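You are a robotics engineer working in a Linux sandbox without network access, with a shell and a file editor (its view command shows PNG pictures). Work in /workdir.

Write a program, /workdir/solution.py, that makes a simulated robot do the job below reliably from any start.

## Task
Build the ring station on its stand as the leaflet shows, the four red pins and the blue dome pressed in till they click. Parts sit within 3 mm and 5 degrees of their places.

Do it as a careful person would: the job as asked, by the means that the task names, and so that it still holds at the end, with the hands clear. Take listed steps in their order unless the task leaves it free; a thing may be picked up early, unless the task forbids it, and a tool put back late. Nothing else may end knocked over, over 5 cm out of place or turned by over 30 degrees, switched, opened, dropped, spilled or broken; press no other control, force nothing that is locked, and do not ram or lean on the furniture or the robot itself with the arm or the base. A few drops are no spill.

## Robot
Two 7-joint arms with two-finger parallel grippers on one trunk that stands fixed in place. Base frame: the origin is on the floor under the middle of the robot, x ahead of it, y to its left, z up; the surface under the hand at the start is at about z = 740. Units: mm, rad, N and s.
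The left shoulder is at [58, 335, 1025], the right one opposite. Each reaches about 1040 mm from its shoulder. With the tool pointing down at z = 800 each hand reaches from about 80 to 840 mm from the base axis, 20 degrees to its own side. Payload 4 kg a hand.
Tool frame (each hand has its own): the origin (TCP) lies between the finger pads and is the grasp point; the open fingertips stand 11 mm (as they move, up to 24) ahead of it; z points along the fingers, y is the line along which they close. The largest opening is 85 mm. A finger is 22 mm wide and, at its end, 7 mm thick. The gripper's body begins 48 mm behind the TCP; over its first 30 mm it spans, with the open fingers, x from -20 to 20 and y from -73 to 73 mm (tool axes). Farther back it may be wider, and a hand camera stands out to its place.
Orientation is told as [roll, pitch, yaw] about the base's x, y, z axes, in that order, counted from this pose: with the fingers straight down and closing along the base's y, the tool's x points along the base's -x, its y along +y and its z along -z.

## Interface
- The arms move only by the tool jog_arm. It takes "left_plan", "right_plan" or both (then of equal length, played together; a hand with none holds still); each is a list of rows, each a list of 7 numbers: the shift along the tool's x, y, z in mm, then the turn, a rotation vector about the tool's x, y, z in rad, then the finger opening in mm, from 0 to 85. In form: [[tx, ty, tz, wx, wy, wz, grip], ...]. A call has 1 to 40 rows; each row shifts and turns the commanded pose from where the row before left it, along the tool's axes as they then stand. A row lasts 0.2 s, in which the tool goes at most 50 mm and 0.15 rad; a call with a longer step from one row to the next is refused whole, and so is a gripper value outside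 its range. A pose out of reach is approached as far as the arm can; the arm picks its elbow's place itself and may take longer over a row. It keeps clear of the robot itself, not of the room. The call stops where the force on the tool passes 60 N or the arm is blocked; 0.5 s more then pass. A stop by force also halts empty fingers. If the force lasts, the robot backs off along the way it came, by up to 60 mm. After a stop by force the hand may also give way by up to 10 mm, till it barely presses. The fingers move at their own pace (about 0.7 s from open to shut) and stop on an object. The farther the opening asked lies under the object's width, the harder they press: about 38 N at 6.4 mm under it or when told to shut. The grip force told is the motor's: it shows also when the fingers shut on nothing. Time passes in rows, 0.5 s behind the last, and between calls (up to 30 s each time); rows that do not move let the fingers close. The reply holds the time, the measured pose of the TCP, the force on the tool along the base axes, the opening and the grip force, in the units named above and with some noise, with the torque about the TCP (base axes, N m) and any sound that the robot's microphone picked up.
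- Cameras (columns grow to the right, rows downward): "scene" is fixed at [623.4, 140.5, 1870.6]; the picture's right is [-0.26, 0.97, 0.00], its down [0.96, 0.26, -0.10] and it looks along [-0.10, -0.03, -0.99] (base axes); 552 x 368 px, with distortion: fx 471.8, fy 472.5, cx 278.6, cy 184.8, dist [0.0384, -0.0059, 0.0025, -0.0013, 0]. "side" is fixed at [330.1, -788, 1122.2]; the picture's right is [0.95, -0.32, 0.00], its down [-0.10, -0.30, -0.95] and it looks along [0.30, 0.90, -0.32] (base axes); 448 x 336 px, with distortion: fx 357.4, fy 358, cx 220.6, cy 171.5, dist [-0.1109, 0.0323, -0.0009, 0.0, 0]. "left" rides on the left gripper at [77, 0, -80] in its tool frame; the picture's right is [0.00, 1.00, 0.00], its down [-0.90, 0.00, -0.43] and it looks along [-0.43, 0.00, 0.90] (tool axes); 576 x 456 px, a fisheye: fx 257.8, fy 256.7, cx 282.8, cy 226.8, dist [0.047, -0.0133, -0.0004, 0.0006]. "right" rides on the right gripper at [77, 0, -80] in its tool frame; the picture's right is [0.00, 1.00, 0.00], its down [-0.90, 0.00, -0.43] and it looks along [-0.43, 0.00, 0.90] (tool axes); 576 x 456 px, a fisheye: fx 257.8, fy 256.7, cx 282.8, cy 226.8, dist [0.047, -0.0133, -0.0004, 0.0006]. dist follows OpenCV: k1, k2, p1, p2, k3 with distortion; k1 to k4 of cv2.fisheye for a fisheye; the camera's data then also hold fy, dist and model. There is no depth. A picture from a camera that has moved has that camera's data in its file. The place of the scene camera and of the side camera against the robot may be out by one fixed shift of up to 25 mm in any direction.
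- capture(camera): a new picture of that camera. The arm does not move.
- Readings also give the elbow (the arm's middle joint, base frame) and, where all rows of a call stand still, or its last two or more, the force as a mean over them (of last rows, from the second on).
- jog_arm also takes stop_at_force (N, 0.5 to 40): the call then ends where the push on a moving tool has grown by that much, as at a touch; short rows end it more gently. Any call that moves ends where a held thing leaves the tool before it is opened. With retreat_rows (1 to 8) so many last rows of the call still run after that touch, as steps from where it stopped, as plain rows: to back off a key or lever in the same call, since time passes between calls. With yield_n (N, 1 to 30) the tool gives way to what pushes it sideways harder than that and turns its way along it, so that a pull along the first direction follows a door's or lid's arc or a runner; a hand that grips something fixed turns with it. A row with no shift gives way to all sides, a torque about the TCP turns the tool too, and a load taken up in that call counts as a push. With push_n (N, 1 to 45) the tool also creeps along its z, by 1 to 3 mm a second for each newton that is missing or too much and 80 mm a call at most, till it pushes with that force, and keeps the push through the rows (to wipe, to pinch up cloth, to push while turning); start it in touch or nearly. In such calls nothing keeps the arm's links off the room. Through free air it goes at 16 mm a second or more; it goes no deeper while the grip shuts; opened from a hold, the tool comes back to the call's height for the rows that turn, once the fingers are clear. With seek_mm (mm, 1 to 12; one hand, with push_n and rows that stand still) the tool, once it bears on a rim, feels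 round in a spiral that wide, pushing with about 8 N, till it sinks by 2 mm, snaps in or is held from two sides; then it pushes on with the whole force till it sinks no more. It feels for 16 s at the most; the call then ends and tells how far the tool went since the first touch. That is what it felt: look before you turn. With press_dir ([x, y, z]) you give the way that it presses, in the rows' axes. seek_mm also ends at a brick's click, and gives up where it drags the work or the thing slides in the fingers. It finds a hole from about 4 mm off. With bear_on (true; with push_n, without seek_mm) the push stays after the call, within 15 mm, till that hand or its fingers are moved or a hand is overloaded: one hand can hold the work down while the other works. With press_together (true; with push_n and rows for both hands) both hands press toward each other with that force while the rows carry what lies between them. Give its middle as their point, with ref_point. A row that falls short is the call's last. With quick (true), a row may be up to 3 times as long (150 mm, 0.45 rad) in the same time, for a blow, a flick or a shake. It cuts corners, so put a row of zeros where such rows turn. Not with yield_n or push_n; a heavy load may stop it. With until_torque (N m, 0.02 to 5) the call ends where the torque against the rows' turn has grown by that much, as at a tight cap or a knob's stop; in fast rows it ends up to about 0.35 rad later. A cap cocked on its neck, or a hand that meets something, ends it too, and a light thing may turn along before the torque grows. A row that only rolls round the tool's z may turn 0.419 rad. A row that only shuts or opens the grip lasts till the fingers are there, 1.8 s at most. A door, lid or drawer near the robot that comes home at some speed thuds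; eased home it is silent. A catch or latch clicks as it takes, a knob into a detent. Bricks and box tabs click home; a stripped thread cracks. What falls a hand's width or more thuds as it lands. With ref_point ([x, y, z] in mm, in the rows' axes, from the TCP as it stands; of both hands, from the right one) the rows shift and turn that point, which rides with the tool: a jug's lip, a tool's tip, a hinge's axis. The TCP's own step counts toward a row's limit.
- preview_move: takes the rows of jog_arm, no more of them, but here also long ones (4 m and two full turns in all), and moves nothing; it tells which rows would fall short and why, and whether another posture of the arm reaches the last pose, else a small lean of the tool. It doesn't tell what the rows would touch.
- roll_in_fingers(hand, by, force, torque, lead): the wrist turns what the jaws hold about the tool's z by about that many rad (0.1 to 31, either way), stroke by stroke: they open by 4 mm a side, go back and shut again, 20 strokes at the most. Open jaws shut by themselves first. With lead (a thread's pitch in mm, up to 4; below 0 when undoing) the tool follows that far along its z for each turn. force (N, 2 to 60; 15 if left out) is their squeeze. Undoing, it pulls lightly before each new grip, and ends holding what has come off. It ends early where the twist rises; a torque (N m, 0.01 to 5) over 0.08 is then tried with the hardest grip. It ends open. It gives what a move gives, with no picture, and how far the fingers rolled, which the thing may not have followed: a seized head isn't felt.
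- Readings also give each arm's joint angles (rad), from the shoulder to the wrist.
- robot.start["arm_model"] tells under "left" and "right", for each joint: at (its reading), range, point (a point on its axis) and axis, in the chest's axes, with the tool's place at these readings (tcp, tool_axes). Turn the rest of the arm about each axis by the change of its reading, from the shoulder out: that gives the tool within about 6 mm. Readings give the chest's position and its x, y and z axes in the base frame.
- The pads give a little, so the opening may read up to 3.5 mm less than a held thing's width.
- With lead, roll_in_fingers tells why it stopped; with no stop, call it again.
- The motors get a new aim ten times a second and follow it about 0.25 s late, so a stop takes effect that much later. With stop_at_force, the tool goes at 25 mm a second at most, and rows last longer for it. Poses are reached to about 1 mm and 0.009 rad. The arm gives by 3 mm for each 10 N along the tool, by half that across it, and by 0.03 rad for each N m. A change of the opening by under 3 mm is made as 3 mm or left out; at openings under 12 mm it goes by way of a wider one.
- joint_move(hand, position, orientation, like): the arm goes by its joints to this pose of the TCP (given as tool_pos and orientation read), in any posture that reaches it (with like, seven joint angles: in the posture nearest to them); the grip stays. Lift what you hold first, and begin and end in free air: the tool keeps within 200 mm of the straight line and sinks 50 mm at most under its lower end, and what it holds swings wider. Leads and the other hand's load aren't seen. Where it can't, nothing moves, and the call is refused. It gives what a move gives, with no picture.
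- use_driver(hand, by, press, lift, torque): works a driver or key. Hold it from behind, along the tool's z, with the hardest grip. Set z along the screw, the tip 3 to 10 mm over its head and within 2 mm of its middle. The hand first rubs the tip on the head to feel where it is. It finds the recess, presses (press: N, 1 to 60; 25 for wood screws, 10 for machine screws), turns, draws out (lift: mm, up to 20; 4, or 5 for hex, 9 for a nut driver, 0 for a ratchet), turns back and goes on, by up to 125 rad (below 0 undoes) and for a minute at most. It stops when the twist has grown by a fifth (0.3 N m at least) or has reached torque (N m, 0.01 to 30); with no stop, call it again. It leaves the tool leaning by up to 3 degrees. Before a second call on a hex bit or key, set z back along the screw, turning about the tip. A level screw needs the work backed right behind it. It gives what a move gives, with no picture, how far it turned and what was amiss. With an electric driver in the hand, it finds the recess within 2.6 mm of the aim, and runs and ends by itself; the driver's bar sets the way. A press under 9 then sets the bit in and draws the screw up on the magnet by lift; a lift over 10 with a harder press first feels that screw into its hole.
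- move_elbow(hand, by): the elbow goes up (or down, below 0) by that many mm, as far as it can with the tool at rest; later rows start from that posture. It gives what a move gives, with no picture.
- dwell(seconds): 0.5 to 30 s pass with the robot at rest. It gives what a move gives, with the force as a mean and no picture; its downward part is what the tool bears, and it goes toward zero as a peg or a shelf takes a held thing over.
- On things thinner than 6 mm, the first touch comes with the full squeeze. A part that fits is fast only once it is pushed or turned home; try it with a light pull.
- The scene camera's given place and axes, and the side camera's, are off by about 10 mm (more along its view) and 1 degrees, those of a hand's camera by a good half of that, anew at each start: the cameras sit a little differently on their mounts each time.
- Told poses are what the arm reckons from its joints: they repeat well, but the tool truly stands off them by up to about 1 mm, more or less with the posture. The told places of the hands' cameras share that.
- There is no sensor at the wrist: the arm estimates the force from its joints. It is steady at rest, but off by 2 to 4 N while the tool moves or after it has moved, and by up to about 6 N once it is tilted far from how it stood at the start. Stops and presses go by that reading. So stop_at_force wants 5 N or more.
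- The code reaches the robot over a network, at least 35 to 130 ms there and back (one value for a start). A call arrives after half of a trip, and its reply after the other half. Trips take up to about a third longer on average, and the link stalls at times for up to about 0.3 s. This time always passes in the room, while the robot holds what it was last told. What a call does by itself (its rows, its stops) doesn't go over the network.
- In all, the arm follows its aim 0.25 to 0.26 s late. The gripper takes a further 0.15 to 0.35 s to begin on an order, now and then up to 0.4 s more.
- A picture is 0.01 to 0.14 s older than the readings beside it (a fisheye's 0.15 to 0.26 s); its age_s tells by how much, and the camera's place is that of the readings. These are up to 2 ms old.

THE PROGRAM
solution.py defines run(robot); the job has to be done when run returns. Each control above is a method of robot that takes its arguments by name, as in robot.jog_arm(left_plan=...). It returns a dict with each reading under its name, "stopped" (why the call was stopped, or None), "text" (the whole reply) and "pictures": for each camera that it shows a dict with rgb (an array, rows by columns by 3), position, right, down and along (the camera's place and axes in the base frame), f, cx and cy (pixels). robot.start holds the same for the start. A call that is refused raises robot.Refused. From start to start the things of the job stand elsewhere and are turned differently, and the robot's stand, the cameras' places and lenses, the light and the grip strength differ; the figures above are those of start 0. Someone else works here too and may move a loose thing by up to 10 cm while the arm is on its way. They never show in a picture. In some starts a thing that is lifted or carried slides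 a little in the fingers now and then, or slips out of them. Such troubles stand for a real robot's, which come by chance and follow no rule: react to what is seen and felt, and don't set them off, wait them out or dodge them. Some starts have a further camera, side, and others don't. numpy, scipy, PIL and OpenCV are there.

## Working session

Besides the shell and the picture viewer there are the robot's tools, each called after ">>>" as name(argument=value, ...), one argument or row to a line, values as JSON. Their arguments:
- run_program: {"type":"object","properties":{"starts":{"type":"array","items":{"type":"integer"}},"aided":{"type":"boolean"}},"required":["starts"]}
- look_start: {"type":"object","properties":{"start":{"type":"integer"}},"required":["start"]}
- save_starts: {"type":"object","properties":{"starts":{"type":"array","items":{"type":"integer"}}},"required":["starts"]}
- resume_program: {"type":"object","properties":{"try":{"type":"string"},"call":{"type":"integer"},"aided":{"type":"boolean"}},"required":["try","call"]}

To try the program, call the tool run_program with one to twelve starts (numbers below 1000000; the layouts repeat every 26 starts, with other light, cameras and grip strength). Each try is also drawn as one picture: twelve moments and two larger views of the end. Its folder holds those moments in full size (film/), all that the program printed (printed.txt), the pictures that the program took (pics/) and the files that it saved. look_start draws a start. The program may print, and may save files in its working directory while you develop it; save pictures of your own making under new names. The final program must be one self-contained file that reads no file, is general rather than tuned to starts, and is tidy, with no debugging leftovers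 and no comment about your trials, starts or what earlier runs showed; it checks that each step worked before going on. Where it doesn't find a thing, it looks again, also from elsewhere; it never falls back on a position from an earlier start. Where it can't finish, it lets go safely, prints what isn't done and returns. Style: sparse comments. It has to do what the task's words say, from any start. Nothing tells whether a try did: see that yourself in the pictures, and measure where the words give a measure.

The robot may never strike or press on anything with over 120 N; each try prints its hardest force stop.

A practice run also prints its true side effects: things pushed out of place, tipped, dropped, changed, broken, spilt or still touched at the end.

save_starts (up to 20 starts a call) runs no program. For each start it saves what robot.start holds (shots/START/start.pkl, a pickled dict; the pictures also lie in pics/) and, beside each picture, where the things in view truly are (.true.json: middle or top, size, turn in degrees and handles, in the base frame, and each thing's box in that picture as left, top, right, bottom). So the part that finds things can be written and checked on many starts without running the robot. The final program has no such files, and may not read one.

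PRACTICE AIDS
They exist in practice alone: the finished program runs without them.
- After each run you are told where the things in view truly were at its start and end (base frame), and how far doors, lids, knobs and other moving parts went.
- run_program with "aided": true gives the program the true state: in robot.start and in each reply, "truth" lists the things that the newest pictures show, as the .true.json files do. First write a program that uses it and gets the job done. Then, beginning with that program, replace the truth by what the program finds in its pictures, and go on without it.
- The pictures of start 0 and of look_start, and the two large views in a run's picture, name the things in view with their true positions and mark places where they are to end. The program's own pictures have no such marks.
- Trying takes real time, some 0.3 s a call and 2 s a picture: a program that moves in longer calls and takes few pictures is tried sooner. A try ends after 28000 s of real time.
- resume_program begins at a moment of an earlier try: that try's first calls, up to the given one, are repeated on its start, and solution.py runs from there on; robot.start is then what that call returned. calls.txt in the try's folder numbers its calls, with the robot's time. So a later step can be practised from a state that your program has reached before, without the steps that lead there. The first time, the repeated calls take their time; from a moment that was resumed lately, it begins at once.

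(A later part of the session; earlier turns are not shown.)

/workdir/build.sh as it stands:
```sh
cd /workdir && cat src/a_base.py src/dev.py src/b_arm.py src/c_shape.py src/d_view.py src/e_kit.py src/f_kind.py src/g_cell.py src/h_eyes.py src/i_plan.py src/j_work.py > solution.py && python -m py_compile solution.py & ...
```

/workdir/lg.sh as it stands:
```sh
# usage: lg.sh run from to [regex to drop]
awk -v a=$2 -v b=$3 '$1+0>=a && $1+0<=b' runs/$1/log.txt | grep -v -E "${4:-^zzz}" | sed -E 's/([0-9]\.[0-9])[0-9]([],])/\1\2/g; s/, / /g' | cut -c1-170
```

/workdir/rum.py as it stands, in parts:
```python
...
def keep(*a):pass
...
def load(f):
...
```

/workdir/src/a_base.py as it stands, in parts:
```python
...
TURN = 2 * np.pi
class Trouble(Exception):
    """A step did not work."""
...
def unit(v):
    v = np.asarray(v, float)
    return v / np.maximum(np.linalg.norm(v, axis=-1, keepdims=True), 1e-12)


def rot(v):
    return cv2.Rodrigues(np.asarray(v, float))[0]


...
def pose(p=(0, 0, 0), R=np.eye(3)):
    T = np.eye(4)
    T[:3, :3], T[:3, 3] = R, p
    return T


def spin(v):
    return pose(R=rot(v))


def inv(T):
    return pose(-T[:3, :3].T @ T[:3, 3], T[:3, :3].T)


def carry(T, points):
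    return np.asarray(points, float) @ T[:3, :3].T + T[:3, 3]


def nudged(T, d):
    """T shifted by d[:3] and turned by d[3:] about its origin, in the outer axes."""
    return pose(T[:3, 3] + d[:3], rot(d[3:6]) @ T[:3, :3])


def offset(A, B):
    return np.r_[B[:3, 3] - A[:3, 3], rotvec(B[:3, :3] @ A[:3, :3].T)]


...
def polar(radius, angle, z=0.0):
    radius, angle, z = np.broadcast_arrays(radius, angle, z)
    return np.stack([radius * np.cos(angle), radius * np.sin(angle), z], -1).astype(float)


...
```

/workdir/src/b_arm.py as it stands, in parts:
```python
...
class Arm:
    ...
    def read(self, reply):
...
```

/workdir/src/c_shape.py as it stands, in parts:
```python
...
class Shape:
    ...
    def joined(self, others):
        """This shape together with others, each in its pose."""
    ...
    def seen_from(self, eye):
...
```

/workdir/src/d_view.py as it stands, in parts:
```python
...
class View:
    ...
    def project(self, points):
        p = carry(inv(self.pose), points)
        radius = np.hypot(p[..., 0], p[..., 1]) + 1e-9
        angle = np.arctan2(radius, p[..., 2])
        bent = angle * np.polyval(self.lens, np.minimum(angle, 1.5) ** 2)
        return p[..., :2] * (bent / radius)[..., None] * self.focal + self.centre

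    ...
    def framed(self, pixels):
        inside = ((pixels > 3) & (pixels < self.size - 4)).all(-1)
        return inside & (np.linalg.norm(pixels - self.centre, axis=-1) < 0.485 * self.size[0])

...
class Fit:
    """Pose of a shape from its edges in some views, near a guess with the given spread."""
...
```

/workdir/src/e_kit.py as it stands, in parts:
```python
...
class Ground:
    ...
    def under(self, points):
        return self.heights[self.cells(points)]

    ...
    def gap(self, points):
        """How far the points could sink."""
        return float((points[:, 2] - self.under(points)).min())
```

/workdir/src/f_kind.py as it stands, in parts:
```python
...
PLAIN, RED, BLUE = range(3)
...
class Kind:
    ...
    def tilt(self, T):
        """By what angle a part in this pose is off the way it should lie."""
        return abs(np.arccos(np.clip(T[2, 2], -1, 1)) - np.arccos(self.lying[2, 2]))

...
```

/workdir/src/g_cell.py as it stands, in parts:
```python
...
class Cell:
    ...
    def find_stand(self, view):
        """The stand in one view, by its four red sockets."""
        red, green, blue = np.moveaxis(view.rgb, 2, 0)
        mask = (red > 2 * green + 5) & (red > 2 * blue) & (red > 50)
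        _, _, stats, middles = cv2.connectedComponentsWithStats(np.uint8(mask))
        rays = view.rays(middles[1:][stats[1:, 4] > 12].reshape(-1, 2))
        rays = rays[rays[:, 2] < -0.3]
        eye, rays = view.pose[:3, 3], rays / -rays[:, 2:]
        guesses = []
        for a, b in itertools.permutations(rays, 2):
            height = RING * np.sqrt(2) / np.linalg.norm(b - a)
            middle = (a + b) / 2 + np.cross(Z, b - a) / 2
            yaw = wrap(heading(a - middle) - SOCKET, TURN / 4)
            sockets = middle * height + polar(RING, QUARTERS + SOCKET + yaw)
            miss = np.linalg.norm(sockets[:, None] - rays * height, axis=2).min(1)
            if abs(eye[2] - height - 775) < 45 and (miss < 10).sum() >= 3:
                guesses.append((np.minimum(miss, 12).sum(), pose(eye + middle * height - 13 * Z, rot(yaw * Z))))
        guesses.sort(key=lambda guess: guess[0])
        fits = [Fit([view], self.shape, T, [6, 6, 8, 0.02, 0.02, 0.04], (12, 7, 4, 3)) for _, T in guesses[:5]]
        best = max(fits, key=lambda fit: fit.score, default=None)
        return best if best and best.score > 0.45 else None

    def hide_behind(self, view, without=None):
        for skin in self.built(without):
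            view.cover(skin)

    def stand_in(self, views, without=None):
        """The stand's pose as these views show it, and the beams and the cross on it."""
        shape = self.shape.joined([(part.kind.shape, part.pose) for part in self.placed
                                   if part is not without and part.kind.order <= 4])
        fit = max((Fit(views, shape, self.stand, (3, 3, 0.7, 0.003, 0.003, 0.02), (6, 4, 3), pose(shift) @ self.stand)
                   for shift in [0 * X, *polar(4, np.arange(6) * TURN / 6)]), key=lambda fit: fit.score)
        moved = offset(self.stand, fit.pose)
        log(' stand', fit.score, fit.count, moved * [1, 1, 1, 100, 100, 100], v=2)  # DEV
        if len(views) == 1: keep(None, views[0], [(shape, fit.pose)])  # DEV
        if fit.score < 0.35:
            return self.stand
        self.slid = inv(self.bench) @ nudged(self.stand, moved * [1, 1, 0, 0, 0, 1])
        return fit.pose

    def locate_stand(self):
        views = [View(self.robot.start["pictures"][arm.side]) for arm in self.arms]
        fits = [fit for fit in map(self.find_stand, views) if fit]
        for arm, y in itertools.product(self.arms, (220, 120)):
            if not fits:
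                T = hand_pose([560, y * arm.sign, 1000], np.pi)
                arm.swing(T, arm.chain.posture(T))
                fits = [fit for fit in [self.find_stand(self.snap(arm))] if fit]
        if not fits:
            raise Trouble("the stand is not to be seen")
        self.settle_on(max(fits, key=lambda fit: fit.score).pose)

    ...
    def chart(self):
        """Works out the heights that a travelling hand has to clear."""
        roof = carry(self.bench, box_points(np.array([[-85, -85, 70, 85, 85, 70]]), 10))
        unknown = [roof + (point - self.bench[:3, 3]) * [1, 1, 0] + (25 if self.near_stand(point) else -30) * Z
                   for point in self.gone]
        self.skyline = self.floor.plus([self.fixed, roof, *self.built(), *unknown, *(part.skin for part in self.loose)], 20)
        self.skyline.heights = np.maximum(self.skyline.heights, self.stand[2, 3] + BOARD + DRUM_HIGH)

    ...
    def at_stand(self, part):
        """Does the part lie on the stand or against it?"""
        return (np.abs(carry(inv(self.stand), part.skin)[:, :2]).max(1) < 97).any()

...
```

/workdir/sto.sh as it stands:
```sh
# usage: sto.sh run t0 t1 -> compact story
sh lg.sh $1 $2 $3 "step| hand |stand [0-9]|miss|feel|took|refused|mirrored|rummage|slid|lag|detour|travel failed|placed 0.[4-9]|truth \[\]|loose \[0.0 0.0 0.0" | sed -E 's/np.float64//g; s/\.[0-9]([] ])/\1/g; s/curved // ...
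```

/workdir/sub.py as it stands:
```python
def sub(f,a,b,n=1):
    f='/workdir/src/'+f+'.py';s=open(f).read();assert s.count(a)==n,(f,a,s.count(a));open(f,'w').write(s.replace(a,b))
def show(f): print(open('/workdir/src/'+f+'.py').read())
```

```bash
cd /workdir; W=140 sh sto.sh 021_start116 1340 2000 | head -50
```

```text
1364 truth [('striped drum' [605 77 775] -176 180)]
1364 found drum [605 77 773] 0.01
1364 unstack spoke cross
1364 plan spoke cross left cost 5.35 g 40 659 48 805 > 387 -150 764 tilt 0.0
1391 TROUBLE the fingers did not get hold of the spoke cross
1418 truth [('spoke cross' [637 47 788] -3 0)]
1418 found spoke cross [637 47 786] 0.02
1418 TROUBLE found no way to take the drum
1456 truth [('striped drum' [605 77 775] -176 180)]
1456 found drum [605 76 774] 0.02
1456 plan spoke cross left cost 5.35 g 40 672 45 805 > 387 -150 764 tilt 0.0
1476  loose [0 0 0]
1514 truth [('spoke cross' [370 -119 747] -60 0)]
1514 found spoke cross [370 -119 746] 0.0
1514 plan drum left cost 3 g 1 607 75 790 > 402 -2 769 tilt 0.0
1538  loose [0 0 0]
1554 plan spoke cross right cost 1.45 g 0 344 -134 765 > 594 48 806 tilt 0.0
1586  wiggle [1 1 -0] [0 -2 9] None
1601  wiggle [1 0 -0] [1 -2 10] None
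1616  wiggle [3 0 -0] [3 -1 8] None
1617 TROUBLE the spoke cross did not go onto its place
1656 truth [('spoke cross' [371 119 747] -30 0)]
1656 found spoke cross [371 119 745] 0.0
1656 plan spoke cross right cost 1.07 g 0 356 93 765 > 594 48 806 tilt 0.0
1696  wiggle [1 1 -0] [2 -1 9] None
1711  wiggle [2 1 -0] [0 -2 9] None
1725  wiggle [3 1 -0] [3 -2 8] None
1727 TROUBLE the spoke cross did not go onto its place
1775 truth [('spoke cross' [371 120 747] -30 0)]
1775 found spoke cross [371 119 745] 0.0
1775 plan spoke cross left cost 3 g 1 349 132 767 > 598 48 808 tilt 0.0
1810  wiggle [1 -0 -0] [-1 -0 9] None
1824  wiggle [2 -1 -0] [0 -2 8] None
1839  wiggle [2 -1 -0] [-0 -1 8] None
1840 TROUBLE the spoke cross did not go onto its place
1874 truth [('spoke cross' [370 119 747] -30 0)]
1874 found spoke cross [370 118 745] 0.0
1874 plan spoke cross right cost 3.56 g 1 357 96 767 > 624 74 808 tilt 0.0
1917  wiggle [0 1 -0] [0 -1 9] None
1935  wiggle [1 1 0] [1 -2 8] None
1949  wiggle [3 1 -0] [3 -1 9] None
1951 TROUBLE the spoke cross did not go onto its place
1990 truth [('spoke cross' [370 -120 747] -60 0)]
1990 found spoke cross [369 -120 746] 0.0
1990 plan spoke cross left cost 5.64 g 2 340 -137 767 > 589 48 808 tilt 0.0
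```

```bash
cd /workdir; grep " stand " runs/021_start116/log.txt | head -12 | cut -c1-100; echo; for r in runs/018_* runs/020_*; do grep " stand " $r/log.txt | awk '{print $3}' | sort -n | awk '{a[NR]=$1} END {printf "%s %s %s med %s | ", a[1],a[2],a[3],a[int(NR/2)]}'; done; echo; for r in runs/018_* runs/020_*; do grep " stand " $r/log.txt | tr -d '[],' | awk '{d=sqrt($5^2+$6^2); if (d>m) m=d; y=($10<0?-$10:$10); if (y>my) my=y} END {printf "%.1f/%.1f ", m,my}'; done
```

```text
1364  stand 0.24 6045 [-3.24, -0.37, -0.15, 0.34, 0.0, -6.63]
1418  stand 0.21 4561 [8.53, 0.03, -1.05, -0.05, -0.57, -1.7]
1456  stand 0.21 4893 [9.24, 0.84, -1.07, 0.29, -0.41, -2.57]
1574  stand 0.2 892 [1.82, -1.23, -0.27, 0.03, -0.09, 1.95]
1577  stand 0.18 996 [0.93, -0.97, 0.17, -0.05, -0.04, 2.29]
1588  stand 0.19 986 [1.07, -0.54, 0.38, 0.07, -0.03, 2.42]
1592  stand 0.18 935 [1.69, -1.32, 0.34, 0.1, 0.02, 0.58]
1603  stand 0.19 919 [1.48, -0.76, 0.17, 0.05, -0.07, 1.76]
1606  stand 0.2 945 [1.59, -1.3, 0.34, -0.03, 0.01, 1.84]
1684  stand 0.21 874 [2.09, -1.23, -0.36, 0.06, -0.03, 2.91]
1687  stand 0.19 961 [1.53, -0.91, 0.48, 0.05, 0.01, 2.04]
1698  stand 0.18 1077 [-2.04, -1.65, -1.87, 0.05, -0.16, 4.03]

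0.52 0.53 0.53 med 0.66 | 0.48 0.49 0.5 med 0.63 | 0.51 0.52 0.55 med 0.68 | 0.53 0.55 0.57 med 0.66 | 0.41 0.44 0.44 med 0.64 | 0.43 0.44 0.44 med 0.63 | 0.46 0.51 0.54 med 0.67 | 0.51 0.53 0.54 med 0.63 | 0.64 0.64 0.64 med 0.72 | 0.56 0.56 0.56 med 0.68 | 0.62 0.63 0.64 med 0.71 | 0.58 0.59 0.59 med 0.65 | 
0.8/0.3 1.1/0.4 1.5/0.2 1.2/1.2 2.2/1.0 3.3/0.8 1.5/0.4 1.1/0.7 0.9/0.5 0.7/0.5 4.6/1.0 1.1/1.0 
```

```bash
cd /workdir; for r in 020_start115 018_start106 018_start105; do grep -E " stand | press " runs/$r/log.txt | tr -d '[],' | awk '$2=="press" {p=$0} $2=="stand" {d=sqrt($5^2+$6^2); if (d>1.6) print p, "=>", $0}'; done; sh lg.sh 020_start115 700 800 "hand|rummage|truth|refused" | cut -c1-130 | sed -n 1,40p
```

```text
868  press left 0.0 0.0 -1.0 True -0.18 15.1 => 966  stand 0.69 1121 -4.64 -0.08 0.42 0.15 -0.2 -1.04
 => 564  stand 0.48 512 3.2 -0.67 -0.98 -0.18 0.01 0.69
 => 796  stand 0.6 33 -2.12 -0.67 0.0 -0.0 0.01 -0.77
 => 798  stand 0.68 51 -0.49 1.59 0.08 -0.03 -0.02 0.44
470  press right 0.0 0.0 -1.0 True -0.02 14.3 => 611  stand 0.55 228 1.63 -1.51 0.45 -0.05 -0.02 -0.23
653  press left 0.18 -0.09 -0.98 True -0.13 14.3 => 685  stand 0.41 780 -0.73 1.47 -0.15 0.0 0.05 -0.99
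713  stand 0.7 1565 [-0.5 0.0 0.0 0.0 -0.1 0.1]
713  miss [0.1 -0.1 -48.0 1.4 -0.2 0.0]
716  stand 0.67 1500 [0.5 -0.1 0.4 -0.0 -0.1 0.0]
716  miss [0.1 -0.5 -37.2 -1.5 -0.0 -0.0]
722  feel 8 [-0.1 0.1 -6.8] [0.0 1.7 2.6] True
735    step [0.2 0.0 20.5] [-0.1 0.0 20.8] -0.3 []
736    step [0.4 -0.0 18.0] [0.0 0.1 17.7] 0.1 []
737    step [0.3 -0.2 15.5] [-0.4 -0.2 15.8] -0.8 []
738    step [0.8 0.0 13.0] [0.2 0.0 14.0] 0.2 []
739    step [0.5 -0.0 10.5] [0.0 -0.0 13.9] 3.0 []
740    step [0.4 0.0 8.0] [0.4 -0.0 13.4] 5.3 []
742    step [-0.1 0.0 5.5] [0.3 -0.0 12.9] 7.4 []
743    step [-0.6 0.1 3.0] [0.4 0.2 12.0] 9.3 []
744    step [-1.2 -0.1 0.5] [0.2 0.2 11.6] 11.4 []
745    step [-1.5 -0.4 -2.0] [-0.1 -0.2 3.9] 5.8 []
746    step [-1.3 -0.2 -4.5] [0.0 -0.1 1.5] 5.7 ['heard: snap']
747    step [-1.4 -0.0 -7.0] [-0.0 0.2 -0.3] 6.9 []
748    step [-1.4 -0.3 -9.5] [0.1 0.1 -0.5] 10.0 []
750    step [-1.6 -0.5 -12.0] [0.3 0.1 -0.6] 12.0 []
751    step [-2.1 -0.7 -14.5] [0.3 0.2 -0.7] 14.1 []
751  press right [0.0 0.0 -1.0] True -0.72 14.1
753 plan red pin right cost 5.23 g 22 from [637.7 -349.8 775.4] [0.0 0.0 -1.0] 16.97 to [392.7 -12.6 766.2] [-0.0 -0.0 -1.0] tilt 
765  feel 8 [-0.1 0.2 -1.3] [2.1 -0.4 -0.5] False
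766  took [0.5 0.1 -0.0] opening 4.9 38.2 [1.9 -0.5 -0.3]
774  feel 8 [0.3 0.2 -1.3] [1.6 0.1 0.2] False
798 found red pin [398.0 -2.6 747.7] 0.0
798 plan red pin right cost 0.67 g 6 from [405.8 10.7 768.3] [-0.2 -0.4 -0.8] 25.75 to [669.5 88.8 834.2] [0.8 0.2 -0.5] tilt 1.57
```

```bash
cd /workdir; cat > /tmp/e7.py <<'EOF'
import sys,re;sys.path.insert(0,'/workdir')
from sub import sub
s=open('/workdir/src/g_cell.py').read()
a=s.index('    def stand_in(');b=s.index('    def locate_stand(')
s=s[:a]+'''    def stand_in(self, views, without=None):
        """The stand's pose as these views show it, and the beams and the cross on it."""
        shape = self.shape.joined([(part.kind.shape, part.pose) for part in self.placed
                                   if part is not without and part.kind.order <= 4])
        spread = (3, 3, 0.7, 0.003, 0.003, 0.02)
        fit = max((Fit(views, shape, self.stand, spread, (6, 4, 3), pose(shift) @ self.stand)
                   for shift in [0 * X, *polar(4, np.arange(6) * TURN / 6)]), key=score_of)
        log(' stand', fit.score, fit.count, offset(self.stand, fit.pose) * [1, 1, 1, 100, 100, 100], v=2)  # DEV
        if fit.score < 0.35:
            fit = max((Fit(views, shape, T, spread, (8, 5, 3)) for T in shifted_poses(views, shape, self.stand)), key=score_of)
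            log(' stand far', fit.score, fit.count, offset(self.stand, fit.pose) * [1, 1, 1, 100, 100, 100], v=2)  # DEV
            if fit.score < 0.42 or fit.count < 200:
                return self.stand
        if len(views) == 1: keep(None, views[0], [(shape, fit.pose)])  # DEV
        moved = offset(self.stand, fit.pose) * [1, 1, 0, 0, 0, 1]
        self.slid = inv(self.bench) @ nudged(self.stand, moved)
        if np.linalg.norm(moved) > 3:
            self.chart()
        return fit.pose

'''+s[b:]
s=s.replace('key=lambda fit: fit.score','key=score_of')
open('/workdir/src/g_cell.py','w').write(s)
s=open('/workdir/src/d_view.py').read().rstrip('\n')
s+='''


def score_of(fit):
    return fit.score


def shifted_poses(views, shape, T):
    """Where else on the table, within 10 cm, the views have edges that suit the shape."""
    shifts = np.array([(x, y, 0) for x, y in itertools.product(range(-100, 101, 4), repeat=2)], float)
    turned = [T @ spin(yaw * Z) for yaw in np.linspace(-0.4, 0.4, 17)]
    votes = np.zeros((len(turned), len(shifts)))
    for view in views[::2]:
        places, ways, _ = shape.seen_from(carry(inv(T), view.pose[:3, 3]))
        some = np.linspace(0, len(places) - 1, 200).astype(int)
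        across = unit(view.project(carry(T, places[some] + ways[some])) - view.project(carry(T, places[some])))
        across = across[:, 0] ** 2 - across[:, 1] ** 2, 2 * across[:, 0] * across[:, 1]
        du, dv = view.slopes
        tensor = np.dstack([(dv * dv - du * du).sum(2), -2 * (du * dv).sum(2)])
        tensor = cv2.GaussianBlur(tensor / ((du * du + dv * dv).sum(2, keepdims=True) + 0.035 ** 2), (0, 0), 2)
        for row, P in zip(votes, turned):
            pixels = view.project(carry(P, places[some]) + shifts[:, None])
            column, line = np.clip(pixels, 0, view.size - 1).astype(int).transpose(2, 0, 1)
            row += ((tensor[line, column] * np.transpose(across)).sum(2) * view.framed(pixels)).sum(1)
    best = np.argsort(-votes.max(0))[:10]
    return [pose(shifts[i]) @ turned[votes[:, i].argmax()] for i in best]


'''
open('/workdir/src/d_view.py','w').write(s)
EOF
python /tmp/e7.py; sh build.sh
cat > t15.py <<'EOF'
exec(open('/workdir/rum.py').read())
rng=np.random.default_rng(0)
for f in sys.argv[1:]:
    b,d,views=load(f);slid=b.slid
    for v in views: v.fresh[:]=1
    depths=[v.depth.copy() for v in views]
    out=[]
    for far,yaw in ((0,0),(12,.07),(25,.1),(70,.25)):
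      for vs in (views,views[:1],views[2:3]):
        b.slid=slid@pose(polar(far,rng.uniform(0,7)),rot(yaw*rng.choice([-1,1])*Z));t0=time.time();sc=[]
        def log(*a,**k): sc.append('%.2f'%a[1])
        for v,dp in zip(views,depths): v.depth=np.where(dp<150,dp,1e4).astype(np.float32);b.hide_behind(v)
        b.stand_in(vs);o=offset(b.bench@slid,b.stand)
        out.append('%d/%d:%s %.1f %.0fs'%(far,len(vs),'>'.join(sc),np.hypot(*o[:2]),time.time()-t0))
    print(f[5:],len(b.placed),' | '.join(out),flush=True)
EOF
(python t15.py runs/021_start116/rum_1364.pkl runs/020_start114/rum_178.pkl > /tmp/a.txt 2>&1 & python t15.py runs/020_start116/rum_1366.pkl runs/020_start113/rum_790.pkl > /tmp/b.txt 2>&1; wait); cat /tmp/a.txt /tmp/b.txt
```

```text
1983 solution.py
021_start116/rum_1364.pkl 13 0/4:0.24>0.67 13.1 6s | 0/1:0.23>0.66 13.1 2s | 0/1:0.25>0.68 13.3 2s | 12/4:0.42 13.2 1s | 12/1:0.17>0.63 13.1 2s | 12/1:0.16>0.64 13.3 2s | 25/4:0.18>0.66 13.1 6s | 25/1:0.23>0.66 13.1 2s | 25/1:0.22>0.67 13.2 2s | 70/4:0.08>0.62 13.1 6s | 70/1:0.15>0.64 13.1 2s | 70/1:0.09>0.62 13.3 2s
020_start114/rum_178.pkl 0 0/4:0.67 0.0 1s | 0/1:0.61 0.3 0s | 0/1:0.73 0.0 0s | 12/4:0.25>0.67 0.0 5s | 12/1:0.59 0.1 0s | 12/1:0.20>0.73 0.0 2s | 25/4:0.10>0.67 0.0 5s | 25/1:0.13>0.61 0.3 2s | 25/1:0.09>0.73 0.0 2s | 70/4:0.10>0.67 0.0 5s | 70/1:0.10>0.61 0.3 2s | 70/1:0.07>0.73 0.0 2s
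020_start116/rum_1366.pkl 13 0/4:0.65 0.0 1s | 0/1:0.63 0.3 0s | 0/1:0.65 0.3 0s | 12/4:0.23>0.59 0.0 6s | 12/1:0.21>0.58 0.3 2s | 12/1:0.22>0.55 0.3 2s | 25/4:0.16>0.57 0.0 7s | 25/1:0.17>0.56 0.2 2s | 25/1:0.15>0.54 0.3 2s | 70/4:0.08>0.54 0.0 6s | 70/1:0.15>0.55 0.2 2s | 70/1:0.10>0.52 0.2 2s
020_start113/rum_790.pkl 9 0/4:0.76 0.0 1s | 0/1:0.73 0.1 0s | 0/1:0.78 0.0 0s | 12/4:0.24>0.69 0.0 5s | 12/1:0.38 2.4 0s | 12/1:0.34>0.72 0.1 2s | 25/4:0.17>0.66 0.0 5s | 25/1:0.21>0.68 0.0 2s | 25/1:0.21>0.65 0.0 2s | 70/4:0.10>0.65 0.0 6s | 70/1:0.12>0.64 0.1 2s | 70/1:0.09>0.64 0.0 2s
```

```bash
cd /workdir; cat > /tmp/e8.py <<'EOF'
import sys,re;sys.path.insert(0,'/workdir')
from sub import sub
s=open('/workdir/src/g_cell.py').read()
a=s.index('        if fit.score < 0.35:\n            fit = max');b=s.index('        if len(views) == 1: keep')
s=s[:a]+'''        if fit.score < 0.45:
            far = max((Fit(views, shape, T, spread, (8, 5, 3)) for T in shifted_poses(views, shape, self.stand)), key=score_of)
            log(' stand far', far.score, far.count, offset(self.stand, far.pose) * [1, 1, 1, 100, 100, 100], v=2)  # DEV
            if far.score > max(fit.score + 0.05, 0.42) and far.count > 200:
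                fit = far
        if fit.score < 0.35:
            return self.stand
'''+s[b:]
open('/workdir/src/g_cell.py','w').write(s)
EOF
python /tmp/e8.py; sh build.sh
```

```text
1985 solution.py
```

>>> resume_program(
  try="020_start116",
  call=764,
  aided=true,
)

```text
start 116: the program ran to its end; ended at 1787 s after 251 calls; force stops 0; side effects: none; picture: runs/022_start116/film.png
truly, at the start (base frame, mm): grey curved beam middle [505.0, 409.0, 755.0], turned -84.0 degrees; white curved beam middle [469.0, -119.0, 755.0], turned 176.0 degrees; grey curved beam middle [614.0, 282.0, 755.0], turned -89.0 degrees; white curved beam middle [603.0, -140.0, 756.0], turned -92.0 degrees; grey curved beam middle [667.0, 241.0, 755.0], turned -89.0 degrees; white curved beam middle [667.0, -143.0, 756.0], turned -89.0 degrees; grey curved beam middle [765.0, 313.0, 755.0], turned 21.0 degrees; white curved beam middle [530.0, -248.0, 756.0], turned 177.0 degrees; spoke cross middle [625.0, 451.0, 756.0], turned 7.0 degrees; striped drum middle [497.0, 191.0, 762.0], turned -97.0 degrees; red pin middle [412.0, -46.0, 747.0], turned -67.0 degrees; red pin middle [553.0, -369.0, 752.0], turned -84.0 degrees; red pin middle [753.0, -298.0, 756.0], turned 178.0 degrees; red pin middle [727.0, -399.0, 747.0], turned -97.0 degrees; blue dome middle [844.0, -265.0, 751.0], turned 136.0 degrees; project board middle [628.0, 50.0, 762.0], turned -90.0 degrees
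truly, at the end (base frame, mm): grey curved beam middle [584.0, 2.0, 787.0], turned 130.0 degrees; white curved beam middle [632.0, -22.0, 801.0], turned 175.0 degrees; grey curved beam middle [682.0, -6.0, 787.0], turned -140.0 degrees; white curved beam middle [643.0, 116.0, 801.0], turned -5.0 degrees; grey curved beam middle [592.0, 100.0, 787.0], turned 40.0 degrees; white curved beam middle [706.0, 42.0, 801.0], turned -95.0 degrees; grey curved beam middle [690.0, 92.0, 787.0], turned -50.0 degrees; white curved beam middle [568.0, 53.0, 801.0], turned 86.0 degrees; spoke cross middle [637.0, 47.0, 788.0], turned -4.0 degrees; striped drum middle [637.0, 47.0, 807.0], turned -156.0 degrees; red pin middle [598.0, 117.0, 796.0], turned 112.0 degrees; red pin middle [676.0, -23.0, 796.0], turned -51.0 degrees; red pin middle [445.0, 22.0, 747.0], turned 6.0 degrees; red pin middle [465.0, 0.0, 749.0], turned 158.0 degrees; blue dome middle [637.0, 47.0, 831.0], turned 142.0 degrees
```

```bash
cd /workdir; W=120 sh sto.sh 022_start116 1340 2000 | head -50
```

```text
1364  stand far 0.66 5550 [13 -1 0 0 0 -6]
1364 truth [('striped drum' [605 77 775] -176 180)]
1364 found drum [605 76 774] 0.02
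1364 unstack spoke cross
1364 plan spoke cross left cost 5.34 g 40 672 44 805 > 387 -150 764 tilt 0.0
1392  loose [0 0 0]
1430 truth [('spoke cross' [370 -119 747] -60 0)]
1430 found spoke cross [370 -118 746] 0.0
1430 plan drum left cost 4 g 1 607 74 791 > 402 -2 769 tilt 0.0
1454  loose [0 0 0]
1471 plan spoke cross left cost 1.05 g 0 355 -92 765 > 607 49 806 tilt 0.0
1503 plan drum left cost 0.01 g 0 401 -0 766 > 637 47 820 tilt 0.0
1534 plan blue dome right cost 0.45 g 2 840 -265 766 > 635 45 846 tilt 0.0
1561 TROUBLE DEV drop of blue dome back 41
1586 truth [('blue dome' [782 -61 764] -20 100)]
1653 truth [('blue dome' [782 -61 764] -20 100)]
1653 found blue dome [779 -63 764] 1.73
1653 plan blue dome right cost 12.37 g 305 768 -60 792 > 387 -98 774 tilt 0.88
1716 truth [('blue dome' [384 -108 751] -166 0)]
1716 found blue dome [383 -108 747] 0.12
1716 plan blue dome left cost 0.42 g 2 382 -108 766 > 633 48 846 tilt 0.0
1762  wiggle [0 0 3] [-3 1 10] None
1779  press left [0 0 -1] True 1.03 15.5
```

```bash
cd /workdir; cat > /tmp/e9.py <<'EOF'
import sys,re;sys.path.insert(0,'/workdir')
from sub import sub
sub('h_eyes','''        if (kind.tilt(part.pose) < 0.1 and np.ptp(self.floor.under(skin)) < 1 and abs(self.floor.gap(skin)) < 2.5
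                and not self.at_stand(part)):''','''        if (kind.tilt(part.pose) < (0.3 if kind.paint == BLUE else 0.1) and not self.at_stand(part)
                and np.ptp(self.floor.under(skin)) < 1 and -4 < self.floor.gap(skin) < 2.5):''')
sub('b_arm','''        reply = self.robot.jog_arm(**{self.side + "_plan": rows}, **options)
        self.read(reply)
''','''        try:
            reply = self.robot.jog_arm(**{self.side + "_plan": rows}, **options)
        except self.robot.Refused as why:
            raise Trouble(f"a move was refused: {why}") from why
        self.read(reply)
''')
EOF
python /tmp/e9.py; sh build.sh; echo '{"grey beam":0.25,"white beam":0.3,"red pin":0.35,"spoke cross":0.9,"drum":0.9,"blue dome":0.9,"back":[10,100],"v":[0.5,8]}' > drops.json
```

```text
1988 solution.py
```

>>> run_program(
  starts=[117,118,119,120],
  aided=true,
)

```text
start 117: the program ran to its end; ended at 1343 s after 776 calls; force stops 0; side effects: none; picture: runs/023_start117/film.png
truly, at the start (base frame, mm): grey curved beam middle [561.0, 233.0, 755.0], turned 101.0 degrees; white curved beam middle [469.0, -26.0, 753.0], turned 91.0 degrees; grey curved beam middle [397.0, 213.0, 746.0], turned -154.0 degrees; white curved beam middle [674.0, -150.0, 756.0], turned 43.0 degrees; grey curved beam middle [398.0, 369.0, 746.0], turned 139.0 degrees; white curved beam middle [814.0, -282.0, 753.0], turned 174.0 degrees; grey curved beam middle [789.0, 311.0, 754.0], turned -11.0 degrees; white curved beam middle [598.0, -297.0, 756.0], turned -53.0 degrees; spoke cross middle [676.0, 526.0, 752.0], turned -162.0 degrees; striped drum middle [663.0, 348.0, 762.0], turned 58.0 degrees; red pin middle [497.0, -110.0, 756.0], turned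 -42.0 degrees; red pin middle [486.0, -326.0, 756.0], turned -47.0 degrees; red pin middle [519.0, -362.0, 756.0], turned -98.0 degrees; red pin middle [676.0, -365.0, 756.0], turned 98.0 degrees; blue dome middle [613.0, -440.0, 751.0], turned 153.0 degrees; ring stand middle [623.0, 50.0, 788.0], turned -90.0 degrees
truly, at the end (base frame, mm): grey curved beam middle [673.0, 99.0, 787.0], turned -45.0 degrees; white curved beam middle [693.0, 50.0, 801.0], turned -90.0 degrees; grey curved beam middle [574.0, 99.0, 787.0], turned 45.0 degrees; white curved beam middle [554.0, 50.0, 801.0], turned 90.0 degrees; grey curved beam middle [574.0, 1.0, 787.0], turned 135.0 degrees; white curved beam middle [623.0, 120.0, 801.0], turned 0.0 degrees; grey curved beam middle [672.0, 2.0, 787.0], turned -135.0 degrees; white curved beam middle [623.0, -19.0, 801.0], turned 180.0 degrees; spoke cross middle [623.0, 51.0, 788.0], turned -180.0 degrees; striped drum middle [623.0, 50.0, 807.0], turned -149.0 degrees; red pin middle [578.0, 117.0, 796.0], turned 49.0 degrees; red pin middle [690.0, 95.0, 796.0], turned -153.0 degrees; red pin middle [668.0, -16.0, 796.0], turned 168.0 degrees; red pin middle [557.0, 5.0, 796.0], turned 151.0 degrees; blue dome middle [623.0, 50.0, 831.0], turned -30.0 degrees

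start 118: the program ran to its end; ended at 693 s after 414 calls; force stops 0; side effects: ring low1 is still touched; picture: runs/023_start118/film.png
truly, at the start (base frame, mm): grey curved beam middle [527.0, 327.0, 755.0], turned 176.0 degrees; white curved beam middle [557.0, -160.0, 756.0], turned 87.0 degrees; grey curved beam middle [632.0, 338.0, 755.0], turned 82.0 degrees; white curved beam middle [532.0, 165.0, 756.0], turned 102.0 degrees; grey curved beam middle [548.0, 501.0, 755.0], turned 79.0 degrees; white curved beam middle [708.0, -78.0, 756.0], turned 165.0 degrees; grey curved beam middle [781.0, 293.0, 755.0], turned -93.0 degrees; white curved beam middle [854.0, -217.0, 753.0], turned -36.0 degrees; spoke cross middle [782.0, 497.0, 756.0], turned -50.0 degrees; striped drum middle [710.0, 360.0, 762.0], turned -99.0 degrees; red pin middle [492.0, -218.0, 747.0], turned 151.0 degrees; red pin middle [662.0, -231.0, 756.0], turned 108.0 degrees; red pin middle [505.0, -168.0, 747.0], turned -112.0 degrees; red pin middle [635.0, -365.0, 747.0], turned 84.0 degrees; blue dome middle [605.0, -315.0, 760.0], turned 93.0 degrees; project board middle [678.0, 100.0, 762.0], turned -90.0 degrees
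truly, at the end (base frame, mm): grey curved beam middle [624.0, 51.0, 787.0], turned 135.0 degrees; white curved beam middle [557.0, -160.0, 756.0], turned 87.0 degrees; grey curved beam middle [812.0, 415.0, 1711.0], turned -135.0 degrees; white curved beam middle [532.0, 165.0, 756.0], turned 102.0 degrees; grey curved beam middle [722.0, 149.0, 787.0], turned -45.0 degrees; white curved beam middle [709.0, -80.0, 756.0], turned 168.0 degrees; grey curved beam middle [624.0, 149.0, 787.0], turned 45.0 degrees; white curved beam middle [854.0, -217.0, 753.0], turned -36.0 degrees; spoke cross middle [782.0, 497.0, 756.0], turned -50.0 degrees; striped drum middle [710.0, 360.0, 762.0], turned -99.0 degrees; red pin middle [492.0, -218.0, 747.0], turned 151.0 degrees; red pin middle [662.0, -231.0, 756.0], turned 108.0 degrees; red pin middle [505.0, -168.0, 747.0], turned -112.0 degrees; red pin middle [635.0, -365.0, 747.0], turned 84.0 degrees; blue dome middle [605.0, -315.0, 760.0], turned 93.0 degrees
Stopped, as found no way to a pose. Not in place: 1 x grey beam, 4 x white beam, 4 x red pin, 1 x spoke cross, 1 x drum, 1 x blue dome.
while clearing the hands: found no way to a pose
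while clearing the hands: found no way to a pose

start 119: the program ran to its end; ended at 2484 s after 1206 calls; force stops 0; side effects: none; picture: runs/023_start119/film.png
truly, at the start (base frame, mm): grey curved beam middle [577.0, 251.0, 755.0], turned 125.0 degrees; white curved beam middle [460.0, -75.0, 753.0], turned -64.0 degrees; grey curved beam middle [472.0, 217.0, 754.0], turned -84.0 degrees; white curved beam middle [556.0, -251.0, 756.0], turned -135.0 degrees; grey curved beam middle [667.0, 191.0, 755.0], turned -89.0 degrees; white curved beam middle [667.0, -193.0, 756.0], turned -89.0 degrees; grey curved beam middle [731.0, 193.0, 755.0], turned -93.0 degrees; white curved beam middle [735.0, -176.0, 756.0], turned -73.0 degrees; spoke cross middle [720.0, 431.0, 755.0], turned -73.0 degrees; striped drum middle [503.0, 375.0, 762.0], turned -81.0 degrees; red pin middle [548.0, -143.0, 756.0], turned 65.0 degrees; red pin middle [522.0, -378.0, 756.0], turned 124.0 degrees; red pin middle [790.0, -375.0, 747.0], turned -20.0 degrees; red pin middle [451.0, -267.0, 747.0], turned 111.0 degrees; blue dome middle [684.0, -403.0, 760.0], turned 150.0 degrees; project board middle [628.0, 0.0, 762.0], turned -90.0 degrees
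truly, at the end (base frame, mm): grey curved beam middle [575.0, -50.0, 787.0], turned 135.0 degrees; white curved beam middle [624.0, 68.0, 801.0], turned -1.0 degrees; grey curved beam middle [673.0, -50.0, 787.0], turned -135.0 degrees; white curved beam middle [623.0, -70.0, 801.0], turned 179.0 degrees; grey curved beam middle [673.0, 48.0, 787.0], turned -45.0 degrees; white curved beam middle [693.0, -1.0, 801.0], turned -91.0 degrees; grey curved beam middle [575.0, 48.0, 787.0], turned 45.0 degrees; white curved beam middle [555.0, -1.0, 801.0], turned 90.0 degrees; spoke cross middle [624.0, -1.0, 788.0], turned 0.0 degrees; striped drum middle [624.0, -2.0, 807.0], turned 138.0 degrees; red pin middle [690.0, 43.0, 796.0], turned -108.0 degrees; red pin middle [668.0, -68.0, 796.0], turned -66.0 degrees; red pin middle [557.0, -46.0, 796.0], turned -147.0 degrees; red pin middle [579.0, 65.0, 796.0], turned -10.0 degrees; blue dome middle [624.0, -1.0, 831.0], turned 171.0 degrees

start 120: the program ran to its end; ended at 1940 s after 990 calls; force stops 0; side effects: none; picture: runs/023_start120/film.png
truly, at the start (base frame, mm): grey curved beam middle [539.0, 139.0, 755.0], turned -87.0 degrees; white curved beam middle [561.0, -271.0, 756.0], turned -64.0 degrees; grey curved beam middle [603.0, 144.0, 755.0], turned -92.0 degrees; white curved beam middle [581.0, -485.0, 754.0], turned -87.0 degrees; grey curved beam middle [335.0, 94.0, 746.0], turned -92.0 degrees; white curved beam middle [699.0, -231.0, 756.0], turned -162.0 degrees; grey curved beam middle [687.0, 128.0, 755.0], turned -64.0 degrees; white curved beam middle [886.0, -345.0, 747.0], turned 33.0 degrees; spoke cross middle [725.0, 303.0, 756.0], turned 178.0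 degrees; striped drum middle [554.0, 381.0, 759.0], turned -125.0 degrees; red pin middle [455.0, -176.0, 747.0], turned -160.0 degrees; red pin middle [492.0, -336.0, 756.0], turned 45.0 degrees; red pin middle [451.0, -250.0, 747.0], turned -170.0 degrees; red pin middle [756.0, -137.0, 756.0], turned 8.0 degrees; blue dome middle [504.0, -382.0, 760.0], turned 110.0 degrees; project board middle [628.0, -50.0, 762.0], turned -90.0 degrees
truly, at the end (base frame, mm): grey curved beam middle [673.0, -1.0, 787.0], turned -45.0 degrees; white curved beam middle [623.0, 19.0, 801.0], turned 0.0 degrees; grey curved beam middle [574.0, -100.0, 787.0], turned 135.0 degrees; white curved beam middle [554.0, -50.0, 801.0], turned 90.0 degrees; grey curved beam middle [672.0, -99.0, 787.0], turned -135.0 degrees; white curved beam middle [623.0, -120.0, 801.0], turned -180.0 degrees; grey curved beam middle [574.0, -1.0, 787.0], turned 45.0 degrees; white curved beam middle [693.0, -51.0, 801.0], turned -90.0 degrees; spoke cross middle [624.0, -50.0, 788.0], turned -180.0 degrees; striped drum middle [623.0, -51.0, 807.0], turned -174.0 degrees; red pin middle [557.0, -95.0, 796.0], turned -109.0 degrees; red pin middle [668.0, -117.0, 796.0], turned -177.0 degrees; red pin middle [690.0, -6.0, 796.0], turned 171.0 degrees; red pin middle [579.0, 16.0, 796.0], turned 72.0 degrees; blue dome middle [623.0, -50.0, 831.0], turned 132.0 degrees
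```

```bash
cd /workdir; sh lg.sh 023_start118 200 700 "step|rummage| hand | stand |miss|mirrored" | sed 's/curved //' | cut -c1-190 | tail -42
```

```text
679 refused 2 it found no way there; nothing moved [0.2 0.5 0.9 0.6 1.2 -0.2 -1.0] [0.1 0.2 0.0 1.8 -0.0 1.0 -0.1]
679 refused 1 it found no way there; nothing moved [0.2 0.5 0.9 0.6 1.2 -0.2 -1.0] [0.1 0.4 0.4 1.2 0.6 0.4 -0.6]
679 refused 0 it found no way there; nothing moved [0.2 0.5 0.9 0.6 1.2 -0.2 -1.0] [0.2 0.4 0.7 0.9 0.9 0.0 -0.8]
679 TROUBLE found no way to a pose
681 detour left [434.4 19.6 839.2]
681 refused 2 it found no way there; nothing moved [0.2 0.5 0.9 0.6 1.2 -0.2 -1.0] [0.1 0.2 0.0 1.8 -0.0 1.0 -0.1]
681 refused 1 it found no way there; nothing moved [0.2 0.5 0.9 0.6 1.2 -0.2 -1.0] [0.1 0.4 0.4 1.2 0.6 0.4 -0.6]
681 refused 0 it found no way there; nothing moved [0.2 0.5 0.9 0.6 1.2 -0.2 -1.0] [0.2 0.4 0.7 0.9 0.9 0.0 -0.8]
681 TROUBLE found no way to a pose
683 detour left [434.4 19.6 839.2]
683 refused 2 it found no way there; nothing moved [0.2 0.5 0.9 0.6 1.2 -0.2 -1.0] [0.1 0.2 0.0 1.8 -0.0 1.0 -0.1]
683 refused 1 it found no way there; nothing moved [0.2 0.5 0.9 0.6 1.2 -0.2 -1.0] [0.1 0.4 0.4 1.2 0.6 0.4 -0.6]
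683 refused 0 it found no way there; nothing moved [0.2 0.5 0.9 0.6 1.2 -0.2 -1.0] [0.2 0.4 0.7 0.9 0.9 0.0 -0.8]
683 TROUBLE found no way to a pose
685 detour left [434.4 19.6 839.2]
685 refused 2 it found no way there; nothing moved [0.2 0.5 0.9 0.6 1.2 -0.2 -1.0] [0.1 0.2 0.0 1.8 -0.0 1.0 -0.1]
685 refused 1 it found no way there; nothing moved [0.2 0.5 0.9 0.6 1.2 -0.2 -1.0] [0.1 0.4 0.4 1.2 0.6 0.4 -0.6]
685 refused 0 it found no way there; nothing moved [0.2 0.5 0.9 0.6 1.2 -0.2 -1.0] [0.2 0.4 0.7 0.9 0.9 0.0 -0.8]
685 TROUBLE found no way to a pose
687 detour left [434.4 19.6 839.2]
687 refused 2 it found no way there; nothing moved [0.2 0.5 0.9 0.6 1.2 -0.2 -1.0] [0.1 0.2 0.0 1.8 -0.0 1.0 -0.1]
687 refused 1 it found no way there; nothing moved [0.2 0.5 0.9 0.6 1.2 -0.2 -1.0] [0.1 0.4 0.4 1.2 0.6 0.4 -0.6]
687 refused 0 it found no way there; nothing moved [0.2 0.5 0.9 0.6 1.2 -0.2 -1.0] [0.2 0.4 0.7 0.9 0.9 0.0 -0.8]
687 TROUBLE found no way to a pose
689 detour left [434.4 19.6 839.2]
689 refused 2 it found no way there; nothing moved [0.2 0.5 0.9 0.6 1.2 -0.2 -1.0] [0.1 0.2 0.0 1.8 -0.0 1.0 -0.1]
689 refused 1 it found no way there; nothing moved [0.2 0.5 0.9 0.6 1.2 -0.2 -1.0] [0.1 0.4 0.4 1.2 0.6 0.4 -0.6]
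689 refused 0 it found no way there; nothing moved [0.2 0.5 0.9 0.6 1.2 -0.2 -1.0] [0.2 0.4 0.7 0.9 0.9 0.0 -0.8]
689 TROUBLE found no way to a pose
691 detour left [434.4 19.6 839.2]
691 refused 2 it found no way there; nothing moved [0.2 0.5 0.9 0.6 1.2 -0.2 -1.0] [0.1 0.2 0.0 1.8 -0.0 1.0 -0.1]
691 refused 1 it found no way there; nothing moved [0.2 0.5 0.9 0.6 1.2 -0.2 -1.0] [0.1 0.4 0.4 1.2 0.6 0.4 -0.6]
691 refused 0 it found no way there; nothing moved [0.2 0.5 0.9 0.6 1.2 -0.2 -1.0] [0.2 0.4 0.7 0.9 0.9 0.0 -0.8]
691 TROUBLE found no way to a pose
693 detour left [434.4 19.6 839.2]
693 refused 2 it found no way there; nothing moved [0.2 0.5 0.9 0.6 1.2 -0.2 -1.0] [0.1 0.2 0.0 1.8 -0.0 1.0 -0.1]
693 refused 1 it found no way there; nothing moved [0.2 0.5 0.9 0.6 1.2 -0.2 -1.0] [0.1 0.4 0.4 1.2 0.6 0.4 -0.6]
693 refused 0 it found no way there; nothing moved [0.2 0.5 0.9 0.6 1.2 -0.2 -1.0] [0.2 0.4 0.7 0.9 0.9 0.0 -0.8]
693 detour left [320.0 390.0 940.0]
693 refused 2 it found no way there; nothing moved [0.2 0.5 0.9 0.6 1.2 -0.2 -1.0] [0.1 0.2 0.0 1.8 -0.0 1.0 -0.1]
693 refused 1 it found no way there; nothing moved [0.2 0.5 0.9 0.6 1.2 -0.2 -1.0] [0.1 0.4 0.4 1.2 0.6 0.4 -0.6]
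693 refused 0 it found no way there; nothing moved [0.2 0.5 0.9 0.6 1.2 -0.2 -1.0] [0.2 0.4 0.7 0.9 0.9 0.0 -0.8]
```

```bash
cd /workdir; n=$(grep -n "TROUBLE found no way to a pose" runs/023_start118/log.txt | head -1 | cut -d: -f1); head -$n runs/023_start118/log.txt | grep -vE "rummage| hand | stand |miss|mirrored|refused [01]" | tail -16 | sed 's/curved //' | cut -c1-230; ls runs/023_start118/ck_* | tail -22 | head -4
```

```text
480 plan grey beam right cost 0.82 g 4 from [414.86, -87.31, 767.86] [0.26, -0.13, -0.96] 29.26 to [726.69, 40.99, 808.86] [0.21, 0.21, -0.96] tilt 0.0
508  feel 8 [0.41, 0.11, -0.04] [0.5, 0.2, 1.2] False
509  took [-0.3, -0.2, -0.3] opening 16.4 26.7 [0.2, -0.4, 1.0]
522 TROUBLE DEV drop of grey beam back 90
560 truth [('grey beam', [624.0, -58.0, 764.0], 166.0, 167)]
597 found grey beam [624.75, -55.72, 763.54] 2.91
597 plan grey beam left cost 15.97 g 708 from [610.92, -41.52, 778.87] [0.66, -0.3, -0.69] 30.16 to [435.07, 20.48, 815.6] [-0.48, -0.7, -0.52] tilt 1.5
634  feel 8 [-1.1, 0.21, 0.72] [2.4, -3.0, -0.4] False
635  took [1.48, -0.98, -0.89] opening 16.8 26.5 [2.3, -3.0, -0.5]
638 refused 2 it found no way there; nothing moved [1.21, 0.54, 0.78, 1.71, 2.39, -0.28, 0.2] [0.17, 0.67, 0.0, 1.44, -0.89, 1.6, 2.09]
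638 travel failed left False [1.21, 0.54, 0.78, 1.71, 2.39, -0.28, 0.2] [0.17, 0.67, 0.0, 1.44, -0.89, 1.6, 2.09] None
638 detour left [434.46, 19.63, 839.72]
638 refused 2 it found no way there; nothing moved [1.21, 0.54, 0.78, 1.71, 2.39, -0.28, 0.2] [0.13, 0.25, 0.0, 1.86, -0.0, 1.03, -0.13]
643 refused 2 it found no way there; nothing moved [1.34, 0.58, 1.35, 1.56, 2.14, -0.47, -0.4] [0.17, 0.76, 0.0, 1.51, -0.89, 1.5, 2.21]
643 travel failed left False [1.34, 0.58, 1.35, 1.56, 2.14, -0.47, -0.4] [0.17, 0.76, 0.0, 1.51, -0.89, 1.5, 2.21] None
643 TROUBLE found no way to a pose
runs/023_start118/ck_118.8.pkl
runs/023_start118/ck_153.8.pkl
runs/023_start118/ck_181.4.pkl
runs/023_start118/ck_239.7.pkl
```

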